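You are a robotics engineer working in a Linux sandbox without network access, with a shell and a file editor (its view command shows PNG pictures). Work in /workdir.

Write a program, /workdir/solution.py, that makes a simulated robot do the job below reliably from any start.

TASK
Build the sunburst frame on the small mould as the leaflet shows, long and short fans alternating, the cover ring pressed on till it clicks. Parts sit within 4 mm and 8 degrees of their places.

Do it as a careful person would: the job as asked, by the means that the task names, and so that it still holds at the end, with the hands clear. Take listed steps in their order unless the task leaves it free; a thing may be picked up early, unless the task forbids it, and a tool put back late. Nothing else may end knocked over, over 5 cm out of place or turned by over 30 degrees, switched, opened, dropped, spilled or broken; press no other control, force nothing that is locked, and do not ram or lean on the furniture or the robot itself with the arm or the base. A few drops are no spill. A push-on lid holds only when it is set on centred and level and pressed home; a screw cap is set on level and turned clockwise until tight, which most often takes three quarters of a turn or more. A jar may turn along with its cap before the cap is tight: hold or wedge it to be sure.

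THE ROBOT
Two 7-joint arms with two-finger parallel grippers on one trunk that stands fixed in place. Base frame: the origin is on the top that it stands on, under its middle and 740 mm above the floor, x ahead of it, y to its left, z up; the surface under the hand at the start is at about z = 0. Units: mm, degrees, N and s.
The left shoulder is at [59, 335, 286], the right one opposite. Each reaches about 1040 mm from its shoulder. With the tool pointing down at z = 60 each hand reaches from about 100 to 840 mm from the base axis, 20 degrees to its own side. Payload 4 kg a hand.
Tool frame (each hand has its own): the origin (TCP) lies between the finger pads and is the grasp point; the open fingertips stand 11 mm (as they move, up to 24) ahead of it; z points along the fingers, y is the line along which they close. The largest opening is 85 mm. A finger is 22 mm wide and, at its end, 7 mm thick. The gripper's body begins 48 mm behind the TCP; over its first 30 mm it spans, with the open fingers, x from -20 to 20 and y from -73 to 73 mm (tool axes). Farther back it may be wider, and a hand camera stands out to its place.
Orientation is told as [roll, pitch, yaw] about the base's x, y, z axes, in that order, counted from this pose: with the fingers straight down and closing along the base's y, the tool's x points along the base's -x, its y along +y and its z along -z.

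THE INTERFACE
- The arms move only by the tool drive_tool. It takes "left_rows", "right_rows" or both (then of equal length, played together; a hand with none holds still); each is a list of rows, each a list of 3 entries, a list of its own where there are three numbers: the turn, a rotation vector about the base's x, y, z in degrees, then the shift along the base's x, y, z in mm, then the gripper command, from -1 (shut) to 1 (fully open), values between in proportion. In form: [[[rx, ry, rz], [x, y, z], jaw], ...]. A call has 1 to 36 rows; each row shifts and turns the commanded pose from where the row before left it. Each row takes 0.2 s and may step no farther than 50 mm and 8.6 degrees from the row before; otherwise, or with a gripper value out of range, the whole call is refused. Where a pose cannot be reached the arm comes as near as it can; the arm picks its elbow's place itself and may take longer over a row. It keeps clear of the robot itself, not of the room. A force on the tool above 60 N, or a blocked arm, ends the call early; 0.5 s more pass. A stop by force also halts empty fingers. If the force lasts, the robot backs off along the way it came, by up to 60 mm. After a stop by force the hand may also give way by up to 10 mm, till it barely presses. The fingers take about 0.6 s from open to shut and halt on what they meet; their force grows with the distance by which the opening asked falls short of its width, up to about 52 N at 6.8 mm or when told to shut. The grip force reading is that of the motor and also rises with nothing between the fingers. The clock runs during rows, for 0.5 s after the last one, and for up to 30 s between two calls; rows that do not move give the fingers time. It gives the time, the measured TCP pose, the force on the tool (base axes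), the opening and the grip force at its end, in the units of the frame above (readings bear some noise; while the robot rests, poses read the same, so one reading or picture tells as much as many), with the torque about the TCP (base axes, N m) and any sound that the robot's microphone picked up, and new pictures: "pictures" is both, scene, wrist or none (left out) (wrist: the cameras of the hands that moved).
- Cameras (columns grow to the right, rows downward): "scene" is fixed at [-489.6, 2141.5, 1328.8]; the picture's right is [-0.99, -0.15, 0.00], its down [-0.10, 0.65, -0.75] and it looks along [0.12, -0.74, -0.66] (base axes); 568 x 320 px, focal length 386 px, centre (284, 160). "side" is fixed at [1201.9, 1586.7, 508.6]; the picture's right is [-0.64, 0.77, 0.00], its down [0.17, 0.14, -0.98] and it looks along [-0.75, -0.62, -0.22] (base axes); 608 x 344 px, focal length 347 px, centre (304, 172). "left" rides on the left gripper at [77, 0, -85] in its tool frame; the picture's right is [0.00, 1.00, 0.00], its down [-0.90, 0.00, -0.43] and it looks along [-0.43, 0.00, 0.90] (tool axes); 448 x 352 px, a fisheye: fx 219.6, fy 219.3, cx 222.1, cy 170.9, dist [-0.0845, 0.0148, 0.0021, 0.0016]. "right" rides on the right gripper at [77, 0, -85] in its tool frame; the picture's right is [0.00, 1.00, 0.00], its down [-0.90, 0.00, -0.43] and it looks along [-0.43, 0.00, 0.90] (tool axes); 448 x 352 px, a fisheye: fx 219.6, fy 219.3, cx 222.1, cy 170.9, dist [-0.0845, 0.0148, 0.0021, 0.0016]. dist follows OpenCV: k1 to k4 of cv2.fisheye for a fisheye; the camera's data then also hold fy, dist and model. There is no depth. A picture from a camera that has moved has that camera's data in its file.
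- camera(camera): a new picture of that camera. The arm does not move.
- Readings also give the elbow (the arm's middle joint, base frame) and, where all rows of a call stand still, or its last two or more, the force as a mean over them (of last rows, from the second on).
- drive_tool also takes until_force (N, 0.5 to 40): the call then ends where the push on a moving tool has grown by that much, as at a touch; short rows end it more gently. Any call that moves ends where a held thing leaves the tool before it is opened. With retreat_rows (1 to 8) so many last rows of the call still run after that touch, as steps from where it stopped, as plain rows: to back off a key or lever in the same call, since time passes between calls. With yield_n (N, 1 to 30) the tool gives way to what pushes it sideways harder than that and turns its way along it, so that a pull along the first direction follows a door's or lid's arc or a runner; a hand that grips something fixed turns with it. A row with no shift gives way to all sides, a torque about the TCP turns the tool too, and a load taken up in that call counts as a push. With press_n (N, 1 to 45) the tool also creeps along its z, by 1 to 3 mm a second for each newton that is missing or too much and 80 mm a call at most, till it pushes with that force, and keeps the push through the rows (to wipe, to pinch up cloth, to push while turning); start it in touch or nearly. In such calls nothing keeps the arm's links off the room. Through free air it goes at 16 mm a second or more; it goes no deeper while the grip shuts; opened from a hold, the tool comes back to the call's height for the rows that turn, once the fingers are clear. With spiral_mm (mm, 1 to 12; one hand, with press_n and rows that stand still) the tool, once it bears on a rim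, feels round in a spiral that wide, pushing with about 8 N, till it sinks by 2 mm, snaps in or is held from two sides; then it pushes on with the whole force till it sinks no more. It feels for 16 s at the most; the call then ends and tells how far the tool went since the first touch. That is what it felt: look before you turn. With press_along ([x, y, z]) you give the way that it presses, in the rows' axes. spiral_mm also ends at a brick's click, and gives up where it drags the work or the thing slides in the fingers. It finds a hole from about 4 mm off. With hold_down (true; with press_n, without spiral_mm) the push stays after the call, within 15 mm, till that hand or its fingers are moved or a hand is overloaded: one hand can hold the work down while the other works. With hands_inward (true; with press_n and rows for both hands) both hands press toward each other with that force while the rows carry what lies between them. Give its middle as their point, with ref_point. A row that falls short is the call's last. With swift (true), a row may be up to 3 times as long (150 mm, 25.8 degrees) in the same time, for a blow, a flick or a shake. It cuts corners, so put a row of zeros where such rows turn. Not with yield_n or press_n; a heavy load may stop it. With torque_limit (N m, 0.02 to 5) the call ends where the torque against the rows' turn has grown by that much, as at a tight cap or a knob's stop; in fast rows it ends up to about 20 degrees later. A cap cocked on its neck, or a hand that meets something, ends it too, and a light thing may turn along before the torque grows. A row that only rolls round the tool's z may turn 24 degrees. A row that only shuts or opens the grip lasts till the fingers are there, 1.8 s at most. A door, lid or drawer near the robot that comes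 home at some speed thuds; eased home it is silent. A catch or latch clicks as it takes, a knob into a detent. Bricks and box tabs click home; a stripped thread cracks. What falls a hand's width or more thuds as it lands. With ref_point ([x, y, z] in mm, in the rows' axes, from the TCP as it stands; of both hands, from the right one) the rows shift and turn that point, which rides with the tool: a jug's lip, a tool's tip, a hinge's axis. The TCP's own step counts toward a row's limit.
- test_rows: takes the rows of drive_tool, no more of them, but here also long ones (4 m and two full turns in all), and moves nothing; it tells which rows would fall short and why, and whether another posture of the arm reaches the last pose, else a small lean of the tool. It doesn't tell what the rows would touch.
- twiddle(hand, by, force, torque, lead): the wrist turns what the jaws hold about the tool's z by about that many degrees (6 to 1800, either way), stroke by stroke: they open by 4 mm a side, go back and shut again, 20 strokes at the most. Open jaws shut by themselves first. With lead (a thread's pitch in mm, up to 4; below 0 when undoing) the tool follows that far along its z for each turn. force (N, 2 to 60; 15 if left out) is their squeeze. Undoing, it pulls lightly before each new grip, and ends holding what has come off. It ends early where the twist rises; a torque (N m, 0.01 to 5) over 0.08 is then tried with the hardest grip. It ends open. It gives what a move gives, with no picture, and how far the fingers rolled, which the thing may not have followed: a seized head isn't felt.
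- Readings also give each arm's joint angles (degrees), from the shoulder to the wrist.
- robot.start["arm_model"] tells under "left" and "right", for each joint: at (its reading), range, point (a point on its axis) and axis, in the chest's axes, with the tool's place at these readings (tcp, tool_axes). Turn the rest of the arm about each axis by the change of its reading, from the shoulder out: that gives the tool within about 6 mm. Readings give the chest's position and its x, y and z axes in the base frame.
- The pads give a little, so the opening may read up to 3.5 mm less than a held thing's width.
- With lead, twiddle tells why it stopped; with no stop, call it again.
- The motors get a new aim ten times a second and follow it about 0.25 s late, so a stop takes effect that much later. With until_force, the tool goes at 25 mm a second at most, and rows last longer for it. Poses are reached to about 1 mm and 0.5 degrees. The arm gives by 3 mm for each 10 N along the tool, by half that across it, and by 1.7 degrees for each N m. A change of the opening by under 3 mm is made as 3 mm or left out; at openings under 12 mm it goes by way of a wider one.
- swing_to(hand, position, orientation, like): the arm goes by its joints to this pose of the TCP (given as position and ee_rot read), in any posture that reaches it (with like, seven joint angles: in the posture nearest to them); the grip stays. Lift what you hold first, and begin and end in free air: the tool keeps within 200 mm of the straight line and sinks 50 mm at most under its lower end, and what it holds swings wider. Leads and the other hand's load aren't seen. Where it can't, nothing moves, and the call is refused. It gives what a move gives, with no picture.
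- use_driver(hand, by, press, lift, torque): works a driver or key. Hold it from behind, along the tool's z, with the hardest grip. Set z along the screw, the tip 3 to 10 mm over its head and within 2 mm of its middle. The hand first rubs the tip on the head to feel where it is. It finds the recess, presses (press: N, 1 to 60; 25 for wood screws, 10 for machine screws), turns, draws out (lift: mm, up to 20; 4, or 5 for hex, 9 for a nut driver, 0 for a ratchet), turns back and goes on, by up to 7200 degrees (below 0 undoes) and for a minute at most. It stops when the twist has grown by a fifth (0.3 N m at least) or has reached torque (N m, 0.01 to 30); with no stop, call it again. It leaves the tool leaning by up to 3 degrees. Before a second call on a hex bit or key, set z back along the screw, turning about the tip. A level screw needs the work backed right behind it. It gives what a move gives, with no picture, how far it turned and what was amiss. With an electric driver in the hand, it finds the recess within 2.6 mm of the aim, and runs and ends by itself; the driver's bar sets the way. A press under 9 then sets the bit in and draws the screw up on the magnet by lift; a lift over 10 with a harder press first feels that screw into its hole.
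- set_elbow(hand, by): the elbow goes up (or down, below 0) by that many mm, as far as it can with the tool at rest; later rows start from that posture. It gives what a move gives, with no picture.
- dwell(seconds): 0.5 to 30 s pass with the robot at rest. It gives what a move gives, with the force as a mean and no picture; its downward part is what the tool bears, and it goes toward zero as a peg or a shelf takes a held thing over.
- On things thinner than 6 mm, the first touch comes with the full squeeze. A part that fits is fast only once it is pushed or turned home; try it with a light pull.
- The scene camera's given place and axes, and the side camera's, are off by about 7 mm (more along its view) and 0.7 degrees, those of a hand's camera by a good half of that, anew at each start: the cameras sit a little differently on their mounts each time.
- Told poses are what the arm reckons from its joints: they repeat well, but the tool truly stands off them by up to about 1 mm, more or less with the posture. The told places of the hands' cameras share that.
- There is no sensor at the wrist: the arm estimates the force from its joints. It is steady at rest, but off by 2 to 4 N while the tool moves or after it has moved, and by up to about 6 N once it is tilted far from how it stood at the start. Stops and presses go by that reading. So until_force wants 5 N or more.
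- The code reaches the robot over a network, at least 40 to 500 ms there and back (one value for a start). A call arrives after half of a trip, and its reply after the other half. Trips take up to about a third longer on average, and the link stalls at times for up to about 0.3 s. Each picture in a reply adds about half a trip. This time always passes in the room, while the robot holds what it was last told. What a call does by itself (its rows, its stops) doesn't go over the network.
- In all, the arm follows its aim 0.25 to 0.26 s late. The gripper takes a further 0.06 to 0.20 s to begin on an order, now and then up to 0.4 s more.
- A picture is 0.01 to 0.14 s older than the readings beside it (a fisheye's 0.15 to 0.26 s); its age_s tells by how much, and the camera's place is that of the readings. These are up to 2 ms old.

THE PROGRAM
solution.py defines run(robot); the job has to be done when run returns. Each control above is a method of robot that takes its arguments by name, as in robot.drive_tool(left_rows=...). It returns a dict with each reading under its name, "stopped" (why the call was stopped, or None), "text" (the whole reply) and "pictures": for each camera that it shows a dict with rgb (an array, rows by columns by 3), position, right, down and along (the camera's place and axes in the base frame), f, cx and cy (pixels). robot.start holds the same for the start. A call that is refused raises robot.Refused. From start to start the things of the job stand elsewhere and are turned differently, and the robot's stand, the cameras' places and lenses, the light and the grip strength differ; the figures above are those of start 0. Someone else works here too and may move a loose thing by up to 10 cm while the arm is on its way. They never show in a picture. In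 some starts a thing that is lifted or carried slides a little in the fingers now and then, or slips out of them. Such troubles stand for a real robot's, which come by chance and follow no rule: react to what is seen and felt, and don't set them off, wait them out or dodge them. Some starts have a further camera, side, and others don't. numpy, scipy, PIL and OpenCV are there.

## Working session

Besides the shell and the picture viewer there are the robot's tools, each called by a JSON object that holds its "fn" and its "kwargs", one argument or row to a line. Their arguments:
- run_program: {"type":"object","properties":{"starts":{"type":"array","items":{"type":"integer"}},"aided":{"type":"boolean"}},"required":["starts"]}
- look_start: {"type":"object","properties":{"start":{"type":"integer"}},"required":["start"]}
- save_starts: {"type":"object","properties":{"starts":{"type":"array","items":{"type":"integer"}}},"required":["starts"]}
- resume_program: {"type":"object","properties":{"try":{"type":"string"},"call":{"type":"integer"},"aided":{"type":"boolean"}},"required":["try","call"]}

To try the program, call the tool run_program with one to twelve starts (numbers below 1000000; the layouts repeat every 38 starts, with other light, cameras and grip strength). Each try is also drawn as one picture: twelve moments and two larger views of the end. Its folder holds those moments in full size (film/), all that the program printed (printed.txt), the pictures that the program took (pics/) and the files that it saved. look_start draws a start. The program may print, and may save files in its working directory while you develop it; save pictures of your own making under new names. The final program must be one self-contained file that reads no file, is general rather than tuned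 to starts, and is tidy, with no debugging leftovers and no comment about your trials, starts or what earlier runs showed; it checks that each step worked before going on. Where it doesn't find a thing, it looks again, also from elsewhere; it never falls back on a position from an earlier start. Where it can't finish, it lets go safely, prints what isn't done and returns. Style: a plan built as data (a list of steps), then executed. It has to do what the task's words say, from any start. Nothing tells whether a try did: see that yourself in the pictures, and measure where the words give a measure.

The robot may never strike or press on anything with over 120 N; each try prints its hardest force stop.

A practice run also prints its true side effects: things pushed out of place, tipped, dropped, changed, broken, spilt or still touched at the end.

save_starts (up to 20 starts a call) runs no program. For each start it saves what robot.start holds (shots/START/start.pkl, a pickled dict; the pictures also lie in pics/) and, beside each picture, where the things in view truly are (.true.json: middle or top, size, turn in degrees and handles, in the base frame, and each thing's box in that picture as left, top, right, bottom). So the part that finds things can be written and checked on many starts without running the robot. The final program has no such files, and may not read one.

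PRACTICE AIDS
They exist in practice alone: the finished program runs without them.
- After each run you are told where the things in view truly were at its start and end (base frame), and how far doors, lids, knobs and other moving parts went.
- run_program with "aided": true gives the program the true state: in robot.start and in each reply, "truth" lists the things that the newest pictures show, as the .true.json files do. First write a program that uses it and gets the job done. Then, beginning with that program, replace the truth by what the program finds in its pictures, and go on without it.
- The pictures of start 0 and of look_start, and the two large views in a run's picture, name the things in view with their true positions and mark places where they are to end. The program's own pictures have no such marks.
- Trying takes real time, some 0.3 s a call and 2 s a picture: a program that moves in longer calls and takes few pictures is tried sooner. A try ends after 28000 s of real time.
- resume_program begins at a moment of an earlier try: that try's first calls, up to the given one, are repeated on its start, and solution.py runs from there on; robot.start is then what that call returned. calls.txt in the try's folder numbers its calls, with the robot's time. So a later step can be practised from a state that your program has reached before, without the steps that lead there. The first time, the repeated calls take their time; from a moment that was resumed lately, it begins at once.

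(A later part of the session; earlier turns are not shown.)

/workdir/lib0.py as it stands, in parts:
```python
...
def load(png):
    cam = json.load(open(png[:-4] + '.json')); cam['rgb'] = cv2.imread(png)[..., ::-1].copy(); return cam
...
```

```bash
cd /workdir && cat src/d_arm.py; cat mk.sh dev_tail.py
```

```text
# ---------------------------------------------------------------- the arms

WRIST = 309.5               # from the TCP back to the centre of the wrist
REACH = (285.0, 708.0)      # the least and the most between shoulder and wrist
KEEP_OFF = 230.0            # the least between the TCP and the axis of the other arm's foot
LOW, HIGH = 130.0, 310.0    # heights of the TCP that clear the work, and all else on the table


class Setback(Exception):
    """Something went otherwise than planned, and the step has to be tried again."""


class Unfinished(Exception):
    """A step cannot be done."""


def hand(at, yaw, lean=0.0):
    """A tool pose with the fingers down and the camera behind them, looking along `yaw`."""
    return level(at, yaw) @ pose(turn=lean * Y) @ DOWN


def facing(tool):
    return yaw_of(tool @ DOWN)


class Arm:
    """One arm with its gripper and its camera."""

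    def __init__(self, robot, side):
        self.robot, self.side = robot, side
        self.shoulder, self.neighbour = (
            np.add(robot.start["chest position"], robot.start["arm_model"][name]["point"][1])
            for name in (side, "right" if side == "left" else "left"))
        self.mount, self.calibrated, self.sounds = np.eye(4), False, []
        self.read(robot.start)
        self.aim, self.jaws, self.parked = self.tool, 85.0, False

    def read(self, reply):
        turn = Rotation.from_euler("xyz", reply[self.side + "_ee_rot"], degrees=True)
        self.tool = pose(reply[self.side + "_position"], turn.as_rotvec(degrees=True)) @ DOWN
        self.opening = reply[self.side + "_opening"]
        last_joint = reply[self.side + "_joint angles"][6]
        roughly = 180 + (last_joint if self.side == "right" else -last_joint)
        self.wound = roughly + wrap(self.winding(self.tool) - roughly)

    def outward(self, tool):
        return bearing(tool[:3, 3] - self.shoulder)

    def winding(self, tool):
        """How far the wrist is wound at a pose; it cannot turn on past 0 or 360."""
        return (facing(tool) - self.outward(tool)) % 360

    def nearest(self, tool):
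        """The pose, shifted level by as little as it takes to bring it within reach."""
        away = (tool[:3, 3] - self.neighbour)[:2]
        tool = shifted(tool, max(0.0, KEEP_OFF - norm(away)) * heading(bearing(away)))
        wrist = carry(tool, -WRIST * Z) - self.shoulder
        limits = np.sqrt(np.maximum(np.square(REACH) - wrist[2] ** 2, 0))
        out = norm(wrist[:2])
        return shifted(tool, (np.clip(out, *limits) - out) * heading(bearing(wrist)))

    def reaches(self, tool):
        return apart(tool, self.nearest(tool)) < 0.01

    def rows(self, goals, step):
        rows, start, wound = [], self.aim, self.wound
        for goal in goals:
            turn = wrap(facing(goal) - facing(start))
            wound += turn - wrap(self.outward(goal) - self.outward(start))
            if abs(wound - 180) > (180 if abs(turn) > 20 else 195):
                turn, wound = turn + wound % 360 - wound, wound % 360
            shift = goal[:3, 3] - start[:3, 3]
            tilt = turn_of(inv(start) @ pose(turn=-turn * Z) @ goal)
            count = int(max(norm(shift) / step, (abs(turn) + norm(tilt)) / 8.4)) + 1
            way = [pose(turn=part * turn * Z) @ start @ pose(turn=part * tilt)
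                   for part in np.linspace(0, 1, count + 1)]
            rows += [self.row(turn_of(b @ inv(a)), shift / count) for a, b in zip(way, way[1:])]
            start = goal
        return rows

    def row(self, turn=(0, 0, 0), shift=(0, 0, 0)):
        return [list(map(float, turn)), list(map(float, shift)), float(self.jaws / 42.5 - 1)]

    def play(self, rows, **options):
        """Sends the rows. Returns why they were stopped, if they were."""
        self.parked = False
        for first in range(0, len(rows), 36):
            reply = self.robot.drive_tool(**{self.side + "_rows": rows[first:first + 36]},
                                          pictures="none", **options)
            self.read(reply)
            self.sounds += [reply["heard"]] if "heard" in reply else []
            if reply["stopped"]:
                self.aim = self.tool
                return reply["stopped"]
        return None

    def is_at(self, goal):
        error = inv(goal) @ self.tool
        return norm(error[:3, 3]) < 4 and norm(turn_of(error)) < 2.5

    def move(self, *goals, step=40.0):
        """Goes through the poses in free air, and tells whether the last one was reached."""
        stopped = self.play(self.rows(goals, step) + [self.row()])
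        if stopped:
            raise Setback(stopped)
        arrived, error = self.is_at(goals[-1]), inv(goals[-1]) @ self.tool
        self.aim = goals[-1] @ pose(0.35 * error[:3, 3], 0.35 * turn_of(error)) if arrived else self.tool
        return arrived

    def travel(self, goal, height=LOW, step=40.0):
        """Goes up, across at no less than `height`, and down."""
        top = max(height, self.aim[2, 3], goal[2, 3])
        return self.move(*(self.nearest(at_height(end, top)) for end in (self.aim, goal)), goal, step=step)

    def feel(self, goal, step, force):
        """Goes slowly toward the pose, till something is met."""
        if not self.play(self.rows([goal], step), until_force=force):
            self.aim = goal if self.is_at(goal) else self.tool

    def grip(self, opening):
        self.jaws = opening
        self.play([self.row()] * 2)

    def look(self):
        picture = self.robot.camera(camera=self.side)["pictures"][self.side]
        return View(picture, self.tool, self.opening, self.mount)

    def look_at(self, aimed, distance, ahead, aside=0.0):
        """A view from that far back along a tool pose which has its TCP on the thing to be seen."""
        self.travel(self.nearest(aimed @ pose((-ahead, aside, -distance))))
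        return self.look()

    def park(self):
        if not self.parked:
            aside = np.sign(self.shoulder[1]) * 150
            self.parked = self.travel(hand((self.shoulder[0] + 300, self.shoulder[1] + aside, HIGH), 180))


#!/bin/sh
cd /workdir; cat src/[a-z]_*.py > final.py
if [ "$1" = final ]; then cp final.py solution.py; else cat final.py $1 dev_tail.py > solution.py; fi
python3 -m py_compile solution.py && wc -l final.py


# ================================================================ practice recorder
import pickle as _pk, time as _tm, traceback as _tb, sys as _sy
_log = open('log.txt', 'w'); _replies = []
def L(*a): print(*a, file=_log, flush=True)
def _p(f): return f"[{f[0,3]:.1f} {f[1,3]:.1f} {f[2,3]:.1f} y{yaw_of(f):.1f} t{tilt_of(f):.1f}]"
class _Rec:
    def __init__(s, r):
        s.r, s.start, s.Refused, s.n = r, r.start, r.Refused, 0
        _replies.append(('start', {}, s._slim(r.start)))
    def _slim(s, rep):
        return {k: ({c: {a: b for a, b in p.items() if a != 'rgb'} for c, p in v.items()} if k == 'pictures' else v) for k, v in rep.items()}
    def __getattr__(s, name):
        def call(**kw):
            rep = getattr(s.r, name)(**kw); s.n += 1
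            _replies.append((name, kw, s._slim(rep)))
            if name == 'drive_tool':
                h = 'left' if 'left_rows' in kw else 'right'
                odd = {k: v for k, v in rep.items() if not k.startswith(('left', 'right', 'chest', 'stopped')) and k not in ('text', 'pictures', 'time', 'stopped', 'truth', 'taken')}
                L(f"  #{s.n} t{rep['time']:.0f} {h[0]} n{len(kw[h + '_rows'])}", *[f'{k}={v}' for k, v in kw.items() if k not in ('pictures', h + '_rows')], rep[h + '_position'], rep[h + '_ee_rot'], 'Fz', rep[h + '_ft_force'][2], 'op', rep[h + '_opening'], (rep['stopped'] or '')[:95], odd or '')
            else: L(f"  #{s.n} {name}", kw)
            return rep
        return call
def _trace(cls, name):
    f = getattr(cls, name)
    def g(self, *a, **k):
        L(name, *[x.name if isinstance(x, Kind) else _p(x) if getattr(x, 'shape', 0) == (4, 4) else x for x in a if not isinstance(x, (View, list))])
        try: return f(self, *a, **k)
        except (Setback, Unfinished) as e: L('  !!', name, repr(e)); raise
    setattr(cls, name, g)
for _n in ('find', 'take', 'put', 'survey', 'check', 'comb', 'lay_down', 'inspect', 'note_strays', 'press'):
    if hasattr(Builder, _n): _trace(Builder, _n)
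_detect, _measure, _sits, _calibrate, _depth = Builder.detect, measure, Builder.sits, calibrate, [0]
_names = {id(o): k.name for k in KINDS for o in (k.outline, k.in_hand)}
def _d(self, kind, *a, **k):
    _depth[0] += 1; r = _detect(self, kind, *a, **k); _depth[0] -= 1
    L('   detect', kind.name, *[f'{s.worth:.2f}{_p(s.frame)}' for s in r if s.worth > .4]); return r
def measure(outline, frame, views, *a, **k):
    r = _measure(outline, frame, views, *a, **k)
    if not _depth[0]:
        d = inv(frame) @ r
        L('   measure', _sy._getframe(1).f_code.co_name, _names[id(outline)], _p(r), 'd', (carry(d, outline.middle) - outline.middle).round(1), turn_of(d).round(1), 'sup', *[f'{support(outline, r, v):.2f}' for v in views])
    return r
def _s(self, kind, slot, views):
    r = _sits(self, kind, slot, views)
    if not r: L('  !! not seated', kind.name, slot)
    return r
def calibrate(outline, frame, views):
    m, f = _calibrate(outline, frame, views)
    L('mount', _sy._getframe(1).f_locals['side'], m[:3, 3].round(2), turn_of(m).round(3), _p(f), *[f'{support(outline, f, v):.2f}' for v in views]); return m, f
_best = best_fit
def best_fit(outline, starts, view, slack):
    _depth[0] += 1; r = _best(outline, starts, view, slack); _depth[0] -= 1; d = inv(starts[0]) @ r.frame
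    L('   measure', _sy._getframe(1).f_code.co_name.replace('find', 'far'), _names[id(outline)], _p(r.frame), 'd', (carry(d, outline.middle) - outline.middle).round(1), turn_of(d).round(1), 'sup', f'{r.worth:.2f}'); return r
_rep = Setback.__init__
def _si(self, *a): L('  ** setback', *a); Exception.__init__(self, *a)
Setback.__init__ = _si
Builder.detect, Builder.sits = _d, _s
_run = run
def run(robot):
    t = _tm.time()
    try: _run(_Rec(robot))
    except Exception: L(_tb.format_exc()); print(_tb.format_exc()[-600:])
    finally: _pk.dump(_replies, open('replies.pkl', 'wb')); L('real', t, _tm.time() - t)
```

```bash
cd /workdir && cat src/e_builder.py
```

```text
# ---------------------------------------------------------------- the parts and how to hold them

SLOT = 22.5                     # from one slot of the ring to the next
CLEARANCE = 162.0               # from the mould's axis to just beyond the tips of the long fans
ANY_HEIGHT = range(1, 92, 7)    # how a part may lie after a mishap
ANY_TILT = (10, 20, 30)


@dataclass(eq=False)
class Kind:
    name: str
    outline: Outline
    rests: tuple                # the heights at which it lies as laid out
    seat: tuple = ()            # its place: distance from the mould's axis, and height
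    grips: tuple = ()           # tool poses in the part's frame
    openings: tuple = ()        # to come around it, when shut on it, and to let it go
    distance: float = 115.0     # from how far it is looked at
    in_hand: Outline = None     # its outline in the fingers, where that differs

    @property
    def is_fan(self):
        return self.outline.period == 360


def wall_grips(radius, height):
    return tuple(hand(radius * heading(a) + height * Z, a + side)
                 for a in np.arange(16) * SLOT for side in (-90, 90))


def fan_kind(name, *shape):
    grips = tuple(hand((x, 0, 11 * abs(np.sin(np.radians(lean))) - 5), 0, lean) @ pose(-fingertip(12) * Z)
                  for x in (37, 45, 31.5) for lean in (0, -8, 8, -16, 16, -24, 24))
    return Kind(name, fan_outline(*shape), (22, 9), (45.3, 68), grips, (27, 11.9, 21),
                in_hand=fan_outline(*shape, held=True))


MOULD = Kind("mould", mould_outline(), (57,))
HOOP = Kind("hoop", hoop_outline(), (9,), (0, 54), wall_grips(110.5, 25.5), (40, 12.5, 24), 190)
RING = Kind("slotted ring", ring_outline(), (9,), (0, 57), wall_grips(48.5, 30.5), (48, 28.3, 40), 135)
COVER = Kind("cover ring", cover_outline(), (9,), (0, 70.5), wall_grips(47.5, 34.2), (54, 36.7, 48), 135)
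LONG = fan_kind("long fan", 111.2, 17, CREAM, STRAW)
SHORT = fan_kind("short fan", 91, 14.8, RED, RED)
KINDS = (MOULD, HOOP, RING, COVER, LONG, SHORT)

# Points of the table over which the hands search, and how the hand stands to a point (ahead, aside)
# for the three views of a search. Then the views that calibrate a camera (turn, distance, ahead, aside).
STATIONS = [(x, y, 0) for x in (560, 380, 700) for y in (0, 280, -280, 540, -540)]
TRIANGLE = [(-25, -50), (-25, 50), (50, 0)]
CALIBRATION = [(-135, 55, 50, 0), (-70, 170, 20, 50), (0, 55, 40, 30),
               (0, 110, 0, -50), (70, 190, 50, -30), (135, 55, 50, 0)]


def middle(kind, frame):
    return carry(frame, kind.outline.middle)


def levelled(outline, frame):
    return level(carry(frame, outline.middle), yaw_of(frame)) @ pose(-outline.middle)


def same(kind, a, b, within):
    """Whether two poses can be those of one part."""
    turned = kind.is_fan and abs(wrap(yaw_of(a) - yaw_of(b))) > 20
    return norm((middle(kind, a) - middle(kind, b))[:2]) < within and not turned


def measure(outline, frame, views, slack):
    """Fits a part's pose. A part that turns out nearly level is taken to be level."""
    slack = np.array(slack) * [1, 1, 1, 1, 1, outline.period > 0]
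    found = fit(outline, frame, views, slack, (5, 3, 2, 1.5))
    if 0.01 < tilt_of(found) < 2.5:
        found = fit(outline, levelled(outline, found), views, slack * [1, 1, 1, 0, 0, 1], (2, 1.5))
    return found


@dataclass(eq=False)
class Sighting:
    frame: np.ndarray
    worth: float


def best_fit(outline, starts, view, slack):
    """Fits a part from several starting poses; the first one counts unless another is clearly better."""
    fits = [Sighting(frame, support(outline, frame, view))
            for frame in (measure(outline, start, [view], slack) for start in starts)]
    return max(fits, key=lambda found: found.worth + 0.05 * (found is fits[0]))


@dataclass(eq=False)
class Attempt:
    """One go at taking a part."""
    kind: Kind
    frame: np.ndarray
    arm: Arm
    grip: np.ndarray


# ---------------------------------------------------------------- the work

class Builder:
    def __init__(self, robot):
        self.arms = {side: Arm(robot, side) for side in ("left", "right")}
        self.arm = self.arms["left"]
        self.sightings = {kind: [] for kind in KINDS}
        self.laid_out = {}      # where the first part of each kind was found
        self.centre = None      # the mould's pose; later the slotted ring's, with slot 0 along its x
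        self.placed = set()     # (kind, slot) of the parts seen in their places
        self.attempts = []
        self.pressed = False

    def use(self, arm):
        for other in self.arms.values():
            if other is not arm:
                other.park()
        self.arm = arm
        return arm

    def seat(self, kind, slot=0, frame=None):
        """Where a part belongs. A round one keeps the turn that it has in `frame`."""
        yaw = yaw_of(self.centre) + slot * SLOT if kind.is_fan or frame is None else yaw_of(frame)
        if kind is RING and RING in self.laid_out:
            yaw += wrap(yaw_of(self.laid_out[RING]) - yaw, SLOT)
        return at_height(level(self.centre[:3, 3] + kind.seat[0] * heading(yaw), yaw), kind.seat[1])

    def tried(self, kind, frame):
        """The earlier attempts at a part that lies so."""
        return [old for old in self.attempts if old.kind is kind and same(kind, old.frame, frame, 8)]

    # ------------------------------------------------------------ finding

    def is_loose(self, kind, frame, view):
        """False for a pose inside the mould, and for one that is only a seated fan seen in this view."""
        if self.centre is None:
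            return True
        eye, at = view.camera[:3, 3], middle(kind, frame)
        if at[2] < 45 and norm((at - self.centre[:3, 3])[:2]) < 110:
            return False
        seats = [self.seat(kind, slot) for placed, slot in self.placed if placed is kind]
        return not any(same(kind, shifted(frame, (eye - at) * (seat[2, 3] - at[2]) / (eye[2] - at[2])), seat, 10)
                       for seat in seats)

    def detect(self, kind, views, around, half, heights, tilts=()):
        """The loose parts of a kind around a point. Of several views, two have to show a part."""
        lean = 6 if tilts else 0
        frames = [measure(kind.outline, frame, views, (5, 5, 5, lean, lean, 3))
                  for frame in spot(kind.outline, views, around, half, heights, tilts, 20 if kind.is_fan else 3)]
        return [Sighting(frame, sorted(support(kind.outline, frame, view) for view in views)[-2:][0])
                for frame in frames if self.is_loose(kind, frame, views[0])]

    def remember(self, kind, sightings):
        """Keeps the surest sighting of each part."""
        kept = []
        for sighting in sorted(sightings + self.sightings[kind], key=lambda s: -s.worth):
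            if not any(same(kind, sighting.frame, other.frame, 15) for other in kept):
                kept.append(sighting)
        self.sightings[kind] = kept

    def views_of(self, point, height):
        """Three views of the table around a point."""
        point = np.multiply(point, (1, 1, 0))
        arm = self.use(min(self.arms.values(), key=lambda one: norm(point - one.shoulder) - 150 * (one is self.arm)))
        arm.jaws = 85
        return [arm.look_at(hand(point, 180), height, ahead, aside) for ahead, aside in TRIANGLE]

    def survey(self, sought, station):
        """Looks at the table from high above."""
        views = self.views_of(station, HIGH)
        for kind in KINDS:
            if kind.is_fan or (kind, 0) not in self.placed:
                heights = ANY_HEIGHT if kind is sought and kind in self.laid_out else kind.rests
                self.remember(kind, [Sighting(s.frame, 0.6 * s.worth)
                                     for s in self.detect(kind, views, station, 380, heights)
                                     if s.worth > (0.4 if kind is SHORT else 0.6)])

    def note_strays(self, kind, views, point):
        """Looks for parts that lie anyhow. One that lies where none was known is the next to be taken."""
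        found = [s for s in self.detect(kind, views, point, 130, ANY_HEIGHT, ANY_TILT) if s.worth > 0.55]
        for sighting in found:
            sighting.worth += not any(same(kind, sighting.frame, old.frame, 6) for old in self.sightings[kind])
        self.remember(kind, found)

    def comb(self, kind, slot, point):
        """Looks closely for a part that has gone astray near a point. It may have fallen into its place."""
        views = self.views_of(point, kind.distance + 85)
        if not self.accept(kind, slot, views):
            self.note_strays(kind, views, point)

    def candidates(self, kind):
        """Gives one sighting after another, those on top first, and searches the table when they run out."""
        stations = sorted(STATIONS, key=lambda point: norm((point - self.arm.tool[:3, 3])[:2]))
        for station in [None] + (STATIONS if self.centre is None else stations):
            if station:
                self.survey(kind, station)
            for _ in range(12):
                if self.sightings[kind]:
                    best = max(self.sightings[kind], key=lambda s: (s.worth + max(0, s.frame[2, 3] - 26) / 100
                                                                    - 0.6 * len(self.tried(kind, s.frame))))
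                    self.sightings[kind].remove(best)
                    yield best.frame
        raise Unfinished(f"no {kind.name} was found")

    def find(self, kind, slot):
        """Finds a loose part, and leaves the open fingers just above it. Returns its pose and the grip."""
        for guess in self.candidates(kind):
            choice = self.choose(kind, guess, slot)
            if choice is None:
                continue
            arm, grip = self.use(choice[0]), choice[1]
            arm.jaws = kind.openings[len(self.tried(kind, guess)) % 2 * 2]
            aimed = guess @ grip
            far = arm.look_at(shifted(aimed, middle(kind, guess) - aimed[:3, 3]), kind.distance, 50)
            seen = self.detect(kind, [far], middle(kind, guess), 130, kind.rests)
            starts = [guess] + [s.frame for s in seen if same(kind, s.frame, guess, 15)]
            part = best_fit(kind.outline, starts, far, (5, 5, 3, 2, 2, 3))
            self.remember(kind, [s for s in seen if s.worth > 0.7])
            if part.worth < 0.55:
                continue
            self.sightings[kind] = [s for s in self.sightings[kind] if not same(kind, s.frame, part.frame, 15)]
            self.attempts.append(Attempt(kind, part.frame, arm, grip))
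            arm.travel(shifted(part.frame @ grip, 35 * Z), 0)
            views = [far, arm.look()]
            frame = measure(kind.outline, part.frame, views, (3, 3, 3, 3, 3, 3))
            if min(support(kind.outline, frame, view) for view in views) > 0.5:
                self.laid_out.setdefault(kind, frame)
                return frame, grip
            self.comb(kind, slot, middle(kind, frame))
            raise Setback(f"the {kind.name} was not where it had been seen")

    def choose(self, kind, frame, slot):
        """The arm and the grip that best serve both to take the part and to set it down."""
        seat, tried, choices = self.seat(kind, slot, frame), self.tried(kind, frame), []
        for arm in self.arms.values():
            for grip in kind.grips:
                take, put = frame @ grip, seat @ grip
                if not all(arm.reaches(tool) for tool in (take, shifted(take, 35 * Z), put, shifted(put, 30 * Z))):
                    continue
                cost = (tilt_of(take) + tilt_of(put)) / 8 + (arm is not self.arm)
                for old in tried:
                    nearby = norm(carry(grip, 23 * Z) - carry(old.grip, 23 * Z)) < (4 if kind.is_fan else 45)
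                    cost += 2 * nearby + 0.6 * (old.arm is arm)
                if not kind.is_fan:
                    cost += sum(((arm.winding(tool) - 180) / 70) ** 2 - norm(tool[:2, 3]) / 150
                                + norm(tool[:3, 3] - arm.shoulder) / 300 for tool in (take, put))
                    cost += max(0, 280 - apart(take, self.centre)) / 25
                choices.append((round(cost, 2), arm, grip))
        return min(choices, key=lambda choice: choice[0])[1:] if choices else None

    def track(self, view):
        """Measures the slotted ring anew, or the mould until the ring is on it."""
        outline = (RING if (RING, 0) in self.placed else MOULD).outline
        found = measure(outline, self.centre, [view], (3, 3, 0, 0, 0, 2))
        if support(outline, found, view) > 0.6:
            self.centre = found

    # ------------------------------------------------------------ handling

    def holds(self, kind):
        return self.arm.jaws == 0 and abs(self.arm.opening - kind.openings[1]) < 4

    def take(self, kind, frame, grip):
        """Grips the part, and lifts it clear and level. Returns its pose in the tool's frame."""
        arm, goal = self.arm, frame @ grip
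        arm.move(shifted(goal, 33 * Z))
        arm.feel(goal, 4, 8)
        if not arm.is_at(goal):
            raise Setback(f"the fingers did not get around the {kind.name}")
        arm.grip(0)
        if not self.holds(kind):
            raise Setback(f"the fingers missed the {kind.name}")
        held = inv(arm.tool) @ frame
        arm.move(shifted(arm.aim, 12 * Z), step=6)
        offsets = carry(frame, kind.outline.point) - self.centre[:3, 3]
        overhung = CLEARANCE - norm(offsets[:, :2], axis=1).min()
        if overhung > 0 and middle(kind, frame)[2] < 45:
            arm.move(shifted(arm.aim, overhung * heading(bearing(offsets.mean(0)))), step=10)
        if tilt_of(frame) > 1:
            arm.move(at_height(levelled(kind.outline, arm.aim @ held) @ inv(held), LOW + 10), step=15)
        return held

    def in_hand(self, kind, held, view):
        """Measures anew how the part lies in the fingers, where it may have slid."""
        starts = [view.tool @ pose((x, 0, 23), tip * Y) @ pose(-23 * Z) @ held
                  for x in (0, -6, 6) for tip in (0, -7, 7)]
        slack = (2, 0.1, 1, 0, 2, 0.1) if kind.is_fan else (2, 2, 1, 2, 2, 2)
        part = best_fit(kind.in_hand or kind.outline, starts, view, slack)
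        return inv(view.tool) @ part.frame if part.worth > 0.4 else held

    def put(self, kind, slot, held):
        """Carries the part to its place, sets it down by touch and lets it go."""
        arm = self.arm
        goal = self.seat(kind, slot, arm.tool @ held) @ inv(held)
        arm.travel(shifted(goal, 30 * Z), step=30)
        for _ in range(2):
            view = arm.look()
            if kind.is_fan:
                self.track(view)
            held = self.in_hand(kind, held, view)
            goal = self.seat(kind, slot, arm.tool @ held) @ inv(held)
            if not arm.move(shifted(goal, 28 * Z)) or not self.holds(kind):
                break
            arm.feel(shifted(goal, -4 * Z), 2.5, 6)
            if apart(arm.tool, goal) < 3 and arm.tool[2, 3] < goal[2, 3] + 3.5:
                return self.let_go(kind)
            arm.move(shifted(goal, 30 * Z), step=15)
        raise Setback(f"the {kind.name} did not go into its place")

    def let_go(self, kind):
        self.arm.grip(kind.openings[2])
        self.arm.move(shifted(self.arm.aim, 20 * Z), step=10)

    def lay_down(self, kind, tool):
        """Sets the held part down, by touch, with the hand at about this pose."""
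        with suppress(Setback):
            self.arm.travel(shifted(tool, 30 * Z), step=30)
            self.arm.feel(shifted(tool, -4 * Z), 2.5, 6)
        self.let_go(kind)

    # ------------------------------------------------------------ checking

    def sits(self, kind, slot, views):
        """Whether the views show a part of this kind in its place."""
        seat = self.seat(kind, slot)
        found = measure(kind.outline, seat, views, (3, 1, 1.5, 1, 1, 1.5) if kind.is_fan else (3, 3, 2, 2, 2, 3))
        off = middle(kind, found) - middle(kind, seat)
        seen = max(support(kind.outline, found, view) for view in views)
        return seen > 0.5 and norm(off[:2]) < 3 and abs(off[2]) < 3.5 and norm(turn_of(inv(seat) @ found)) < 6

    def accept(self, kind, slot, views):
        """Counts a part as placed if the views show it so."""
        if self.sits(kind, slot, views):
            self.placed.add((kind, slot))
            self.attempts.clear()
            if kind is RING:
                self.centre = self.seat(RING)
                self.track(views[-1])
        return (kind, slot) in self.placed

    def check(self, kind, slot):
        """Looks at a part that has been set down; if in doubt, also from other sides."""
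        arm, views = self.arm, []
        arm.move(shifted(arm.aim, 25 * Z))
        arm.jaws = 60
        for yaw in facing(arm.aim) + np.array([0, 50, -50]):
            views.append(arm.look_at(hand(self.centre[:3, 3], yaw), kind.distance - 10, 85 if kind.is_fan else 50))
            self.track(views[-1])
            if self.accept(kind, slot, views):
                return True
        return False

    def inspect(self):
        """Looks at the work from four sides. Returns the views, and the parts that are out of place."""
        arm, views = self.arm, []
        arm.jaws = 85
        for yaw in arm.outward(self.centre) + np.array([45, 135, 225, 315]):
            views.append(arm.look_at(hand(self.centre[:3, 3], yaw), 125, 85))
            self.track(views[-1])
        return views, {(kind, slot) for kind, slot in self.placed
                       if kind not in (MOULD, RING) and not self.sits(kind, slot, views)}

    # ------------------------------------------------------------ the steps; each does nothing once it is done

    def calibrate(self, side):
        """Finds the mould, and from views of it how this hand's camera sits on its mount."""
        arm = self.arms[side]
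        guesses = self.candidates(MOULD) if self.centre is None else iter([self.centre] * 2)
        while not arm.calibrated:
            guess = next(guesses, None)
            if guess is None:
                raise Unfinished("the mould could not be measured")
            self.use(arm)
            views = [arm.look_at(hand(guess[:3, 3], arm.outward(guess) + 180 + turn), distance, ahead, aside)
                     for turn, distance, ahead, aside in CALIBRATION]
            mount, frame = calibrate(MOULD.outline, at_height(guess, MOULD.rests[0]), views)
            if np.median([support(MOULD.outline, frame, view) for view in views]) > 0.5:
                arm.mount, arm.calibrated, self.centre = mount, True, frame
                self.placed.add((MOULD, 0))

    def number_slots(self):
        """Takes for slot 0 the one that points the way the long fans are laid out."""
        if LONG in self.laid_out:
            return
        if not self.sightings[LONG]:
            self.remember(LONG, [Sighting(next(self.candidates(LONG)), 0.5)])
        usual = min(self.sightings[LONG], key=lambda one: sum(
            other.worth * abs(wrap(yaw_of(one.frame) - yaw_of(other.frame), 180)) for other in self.sightings[LONG]))
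        turn = wrap(yaw_of(usual.frame) - yaw_of(self.centre))
        self.centre = self.centre @ pose(turn=(turn - wrap(turn, SLOT)) * Z)

    def install(self, kind, slot=0):
        """Brings one part to its place. After a mishap it looks for the part, ready for the next try."""
        if (kind, slot) in self.placed:
            return
        frame, grip = self.find(kind, slot)
        try:
            self.put(kind, slot, self.take(kind, frame, grip))
        except Setback:
            still_held = self.holds(kind)
            if still_held:
                self.lay_down(kind, frame @ grip)
            else:
                self.let_go(kind)
            self.comb(kind, slot, middle(kind, self.arm.tool @ inv(grip)))
            if still_held and kind.is_fan:
                self.audit()
            raise
        if not self.check(kind, slot):
            self.comb(kind, slot, middle(kind, self.seat(kind, slot)))
            raise Setback(f"the {kind.name} does not sit in its place")

    def uncover(self):
        """If the cover ring has come to lie loose on the fans, puts it back on the mat."""
        if COVER in self.laid_out and any(s.frame[2, 3] > 25 for s in self.sightings[COVER]):
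            frame, grip = self.find(COVER, 0)
            home = level(self.laid_out[COVER][:3, 3], yaw_of(frame))
            try:
                self.take(COVER, frame, grip)
            finally:
                self.lay_down(COVER, home @ grip)
                self.sightings[COVER] = [Sighting(home, 1.0)]

    def audit(self):
        """Before the cover goes on: fans that have shifted are marked to be set again."""
        if (COVER, 0) in self.placed:
            return
        views, wrong = self.inspect()
        wrong = {(kind, slot) for kind, slot in wrong if kind.is_fan}
        self.placed -= wrong
        for kind in {kind for kind, _ in wrong}:
            self.note_strays(kind, views, self.centre[:3, 3])
        if wrong:
            raise Setback("fans have shifted")

    def press(self):
        """Presses the cover ring down with both open fingers, harder and harder, until it clicks."""
        arm = self.arm
        if self.pressed:
            return
        arm.jaws = 85
        top = hand(self.seat(COVER)[:3, 3] + (19 + fingertip(85)) * Z, facing(arm.aim))
        arm.travel(shifted(top, 12 * Z))
        arm.sounds.clear()
        arm.feel(shifted(top, -5 * Z), 2, 6)
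        for force in (15, 25, 35, 45):
            if not self.pressed:
                arm.play([arm.row()] * 10, press_n=force)
                self.pressed = any(word in sound for sound in arm.sounds for word in ("snap", "click"))
        arm.aim = arm.tool
        arm.play(arm.rows([shifted(top, 30 * Z)], 10))
        arm.aim = arm.tool
        if not self.pressed:
            arm.travel(shifted(top, 60 * Z) @ pose(turn=90 * Z))
            raise Setback("the cover ring did not click")

    def confirm(self):
        wrong = self.inspect()[1]
        if wrong:
            raise Unfinished("out of place: " + ", ".join(sorted(f"{kind.name} {slot}" for kind, slot in wrong)))


# ---------------------------------------------------------------- the plan

RETRIES = 6
PLAN = [
    ("measure the mould with the left hand", Builder.calibrate, "left"),
    ("measure the mould with the right hand", Builder.calibrate, "right"),
    ("lay the hoop on the mould", Builder.install, HOOP),
    ("set the slotted ring over the boss", Builder.install, RING),
    ("number the slots", Builder.number_slots),
    *[(f"lay a long fan in slot {slot}", Builder.install, LONG, slot) for slot in range(0, 16, 2)],
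    *[(f"lay a short fan in slot {slot}", Builder.install, SHORT, slot) for slot in range(1, 16, 2)],
    ("keep the fans uncovered", Builder.uncover),
    ("check the fans", Builder.audit),
    ("set the cover ring on", Builder.install, COVER),
    ("press the cover ring till it clicks", Builder.press),
    ("check the frame", Builder.confirm),
]


def run(robot):
    """Works through the plan. After a setback it takes up the first step that is not done."""
    builder, setbacks, number = Builder(robot), Counter(), 0
    try:
        while number < len(PLAN):
            _, action, *arguments = PLAN[number]
            try:
                action(builder, *arguments)
                number += 1
            except Setback as setback:
                setbacks[number] += 1
                if setbacks[number] > RETRIES:
                    raise Unfinished(setback) from setback
                number = 0
        print("The sunburst frame is built.")
    except Unfinished as reason:
        print(f"Stopped: {reason}. Not done:", "; ".join(step[0] for step in PLAN[number:]))
    for arm in builder.arms.values():
        with suppress(Setback):
            arm.park()
```

View /workdir/start0/pics/000_scene.png

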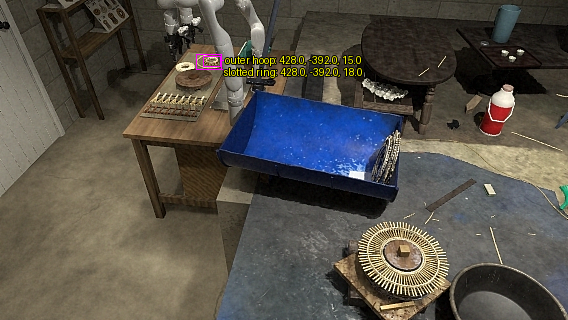

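```bash
cd /workdir && cat off.py; ls; ls runs 2>/dev/null | head -40; nproc
```

```text
import glob,pickle,re,sys,os
exec(''.join(open(f).read() for f in sorted(glob.glob('/workdir/src/[a-z]_*.py'))))
class Run:
    def __init__(s,n,st='*'):
        s.dir=sorted(glob.glob(f'/workdir/runs/{n:03d}_start{st}'))[0]; s.rep=pickle.load(open(s.dir+'/replies.pkl','rb')); s.log=open(s.dir+'/log.txt').read().split('\n')
        s.mount={}
        for l in open(s.dir+'/printed.txt').read().split('\n')+s.log:
            m=re.match(r'(?:mount )?(left|right) \[(.*?)\] \[(.*?)\]',l)
            if m: s.mount[m[1]]=pose(*[np.array(m[i].split(),float) for i in(2,3)])
        s.pics={int(os.path.basename(f).split('_')[0]):f for f in glob.glob(s.dir+'/pics/*.png')}
        s.cams=[i for i,r in enumerate(s.rep) if r[0]=='camera']; s.files=[s.pics[k] for k in sorted(s.pics) if k>0]
    def view(s,i):
        side=s.rep[i][1]['camera']; p=dict(s.rep[i][2]['pictures'][side]); p['rgb']=cv2.imread(s.files[s.cams.index(i)])[...,::-1]
        r=next(s.rep[j][2] for j in range(i,-1,-1) if side+'_position' in s.rep[j][2])
        tool=pose(r[side+'_position'],Rotation.from_euler('xyz',r[side+'_ee_rot'],degrees=True).as_rotvec(degrees=True))@DOWN
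        v=View(p,tool,r[side+'_opening'],s.mount.get(side,np.eye(4))); v.rgb=p['rgb']; v.n=i; return v
    def measures(s,who,name=''):
        out=[];cam=None
        for l in s.log:
            m=re.match(r'  #(\d+) camera',l)
            if m: cam=int(m[1])
            m=re.match(r'   measure (\w+) ([a-z ]+) \[(\S+) (\S+) (\S+) y(\S+) t',l)
            if m and m[1]==who and name in m[2]: out.append((cam,next(k for k in KINDS if k.name==m[2]),level([float(m[i]) for i in(3,4,5)],float(m[6]))))
        return out
def draw(v,items=(),box=(0,0,448,352),s=2,gamma=1,text=''):
    x0,y0,x1,y1=box; im=(255*(v.rgb/255.)**gamma).astype(np.uint8)
    im=cv2.resize(np.ascontiguousarray(im[y0:y1,x0:x1,::-1]),None,fx=s,fy=s,interpolation=cv2.INTER_CUBIC)
    for o,f in items:
        pts,_,seen=v.silhouette(o,f); e=v.edges(o,f,2.0); 
        for i,q in zip(e.expected,v.project(carry(f,pts[seen]))):
            ok=i in e.borne_out
            cv2.circle(im,tuple(np.rint((q-[x0,y0]+.5)*s-.5).astype(int).tolist()),1,(0,255,0) if ok else (255,0,255),-1)
    cv2.putText(im,f'{v.n} {text}',(3,12),0,.4,(0,255,255),1); return im
def sheet(ims,cols,out='v/a.png'):
    h=max(i.shape[0] for i in ims); w=max(i.shape[1] for i in ims); o=np.zeros((h*((len(ims)+cols-1)//cols),w*cols,3),np.uint8)
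    for k,i in enumerate(ims): o[(k//cols)*h:(k//cols)*h+i.shape[0],(k%cols)*w:(k%cols)*w+i.shape[1]]=i
    cv2.imwrite('/workdir/'+out,o)
__pycache__
ba.py
dev_tail.py
dims.py
ev1.py
ev2.py
exp1.py
final.py
geo.py
held.pkl
kr0.pkl
lib0.py
mk.sh
mont.py
off.py
pics
refit.py
runs
shots
solution.py
src
src_old1
start0
steps.pkl
t1.py
t2.py
t3.py
t4.py
t5.py
t6.py
t7.py
t8.py
t9.py
t_spot.py
tints.py
tints2.py
up.py
v
x_cover.py
003_start0
004_start0
005_start0
006_start0
007_start0
008_start0
009_start1
010_start1
011_start0
011_start28
011_start4
011_start7
012_start10
012_start13
012_start2
012_start26
012_start3
012_start31
012_start38
012_start42
012_start45
012_start5
012_start6
012_start66
2
```

```bash
cd /workdir && python3 - <<'E'
import json,glob
for s in (0,4,7,10,13,26,27,29,30,31,33,34):
    seen={}
    for f in sorted(glob.glob(f'shots/{s}/pics/*.true.json')):
        d=json.load(open(f))
        it=d if isinstance(d,list) else d.get('things',d)
        for t in it:
            seen.setdefault(json.dumps({k:v for k,v in t.items() if k!='box'}),0)
    print('==',s,len(seen))
    if s==10:
        for k in seen: print('  ',k)
    else:
        for k in seen:
            t=json.loads(k)
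            if 'short' in t['name'] : print('  ',k[:200]) if (t.get('middle') or t.get('top'))[2]<18 else None
E
grep -n "setback\|not seated" runs/012_start10/log.txt | head -30
```

```text
== 0 16
379:  !! not seated short fan 3
384:  !! not seated short fan 3
389:  !! not seated short fan 3
398:  !! not seated short fan 3
401:  ** setback the short fan does not sit in its place
552:  !! not seated short fan 11
557:  !! not seated short fan 11
562:  !! not seated short fan 11
571:  !! not seated short fan 11
574:  ** setback the short fan does not sit in its place
643:  ** setback the fingers did not get around the short fan
655:  !! not seated short fan 15
670:  ** setback the fingers did not get around the short fan
683:  !! not seated short fan 15
698:  ** setback the fingers did not get around the short fan
711:  !! not seated short fan 15
729:  ** setback the fingers did not get around the short fan
741:  !! not seated short fan 15
756:  ** setback the fingers did not get around the short fan
769:  !! not seated short fan 15
784:  ** setback the fingers did not get around the short fan
797:  !! not seated short fan 15
812:  ** setback the fingers did not get around the short fan
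825:  !! not seated short fan 15Traceback (most recent call last):
  File "<stdin>", line 15, in <module>
TypeError: 'NoneType' object is not subscriptable
```

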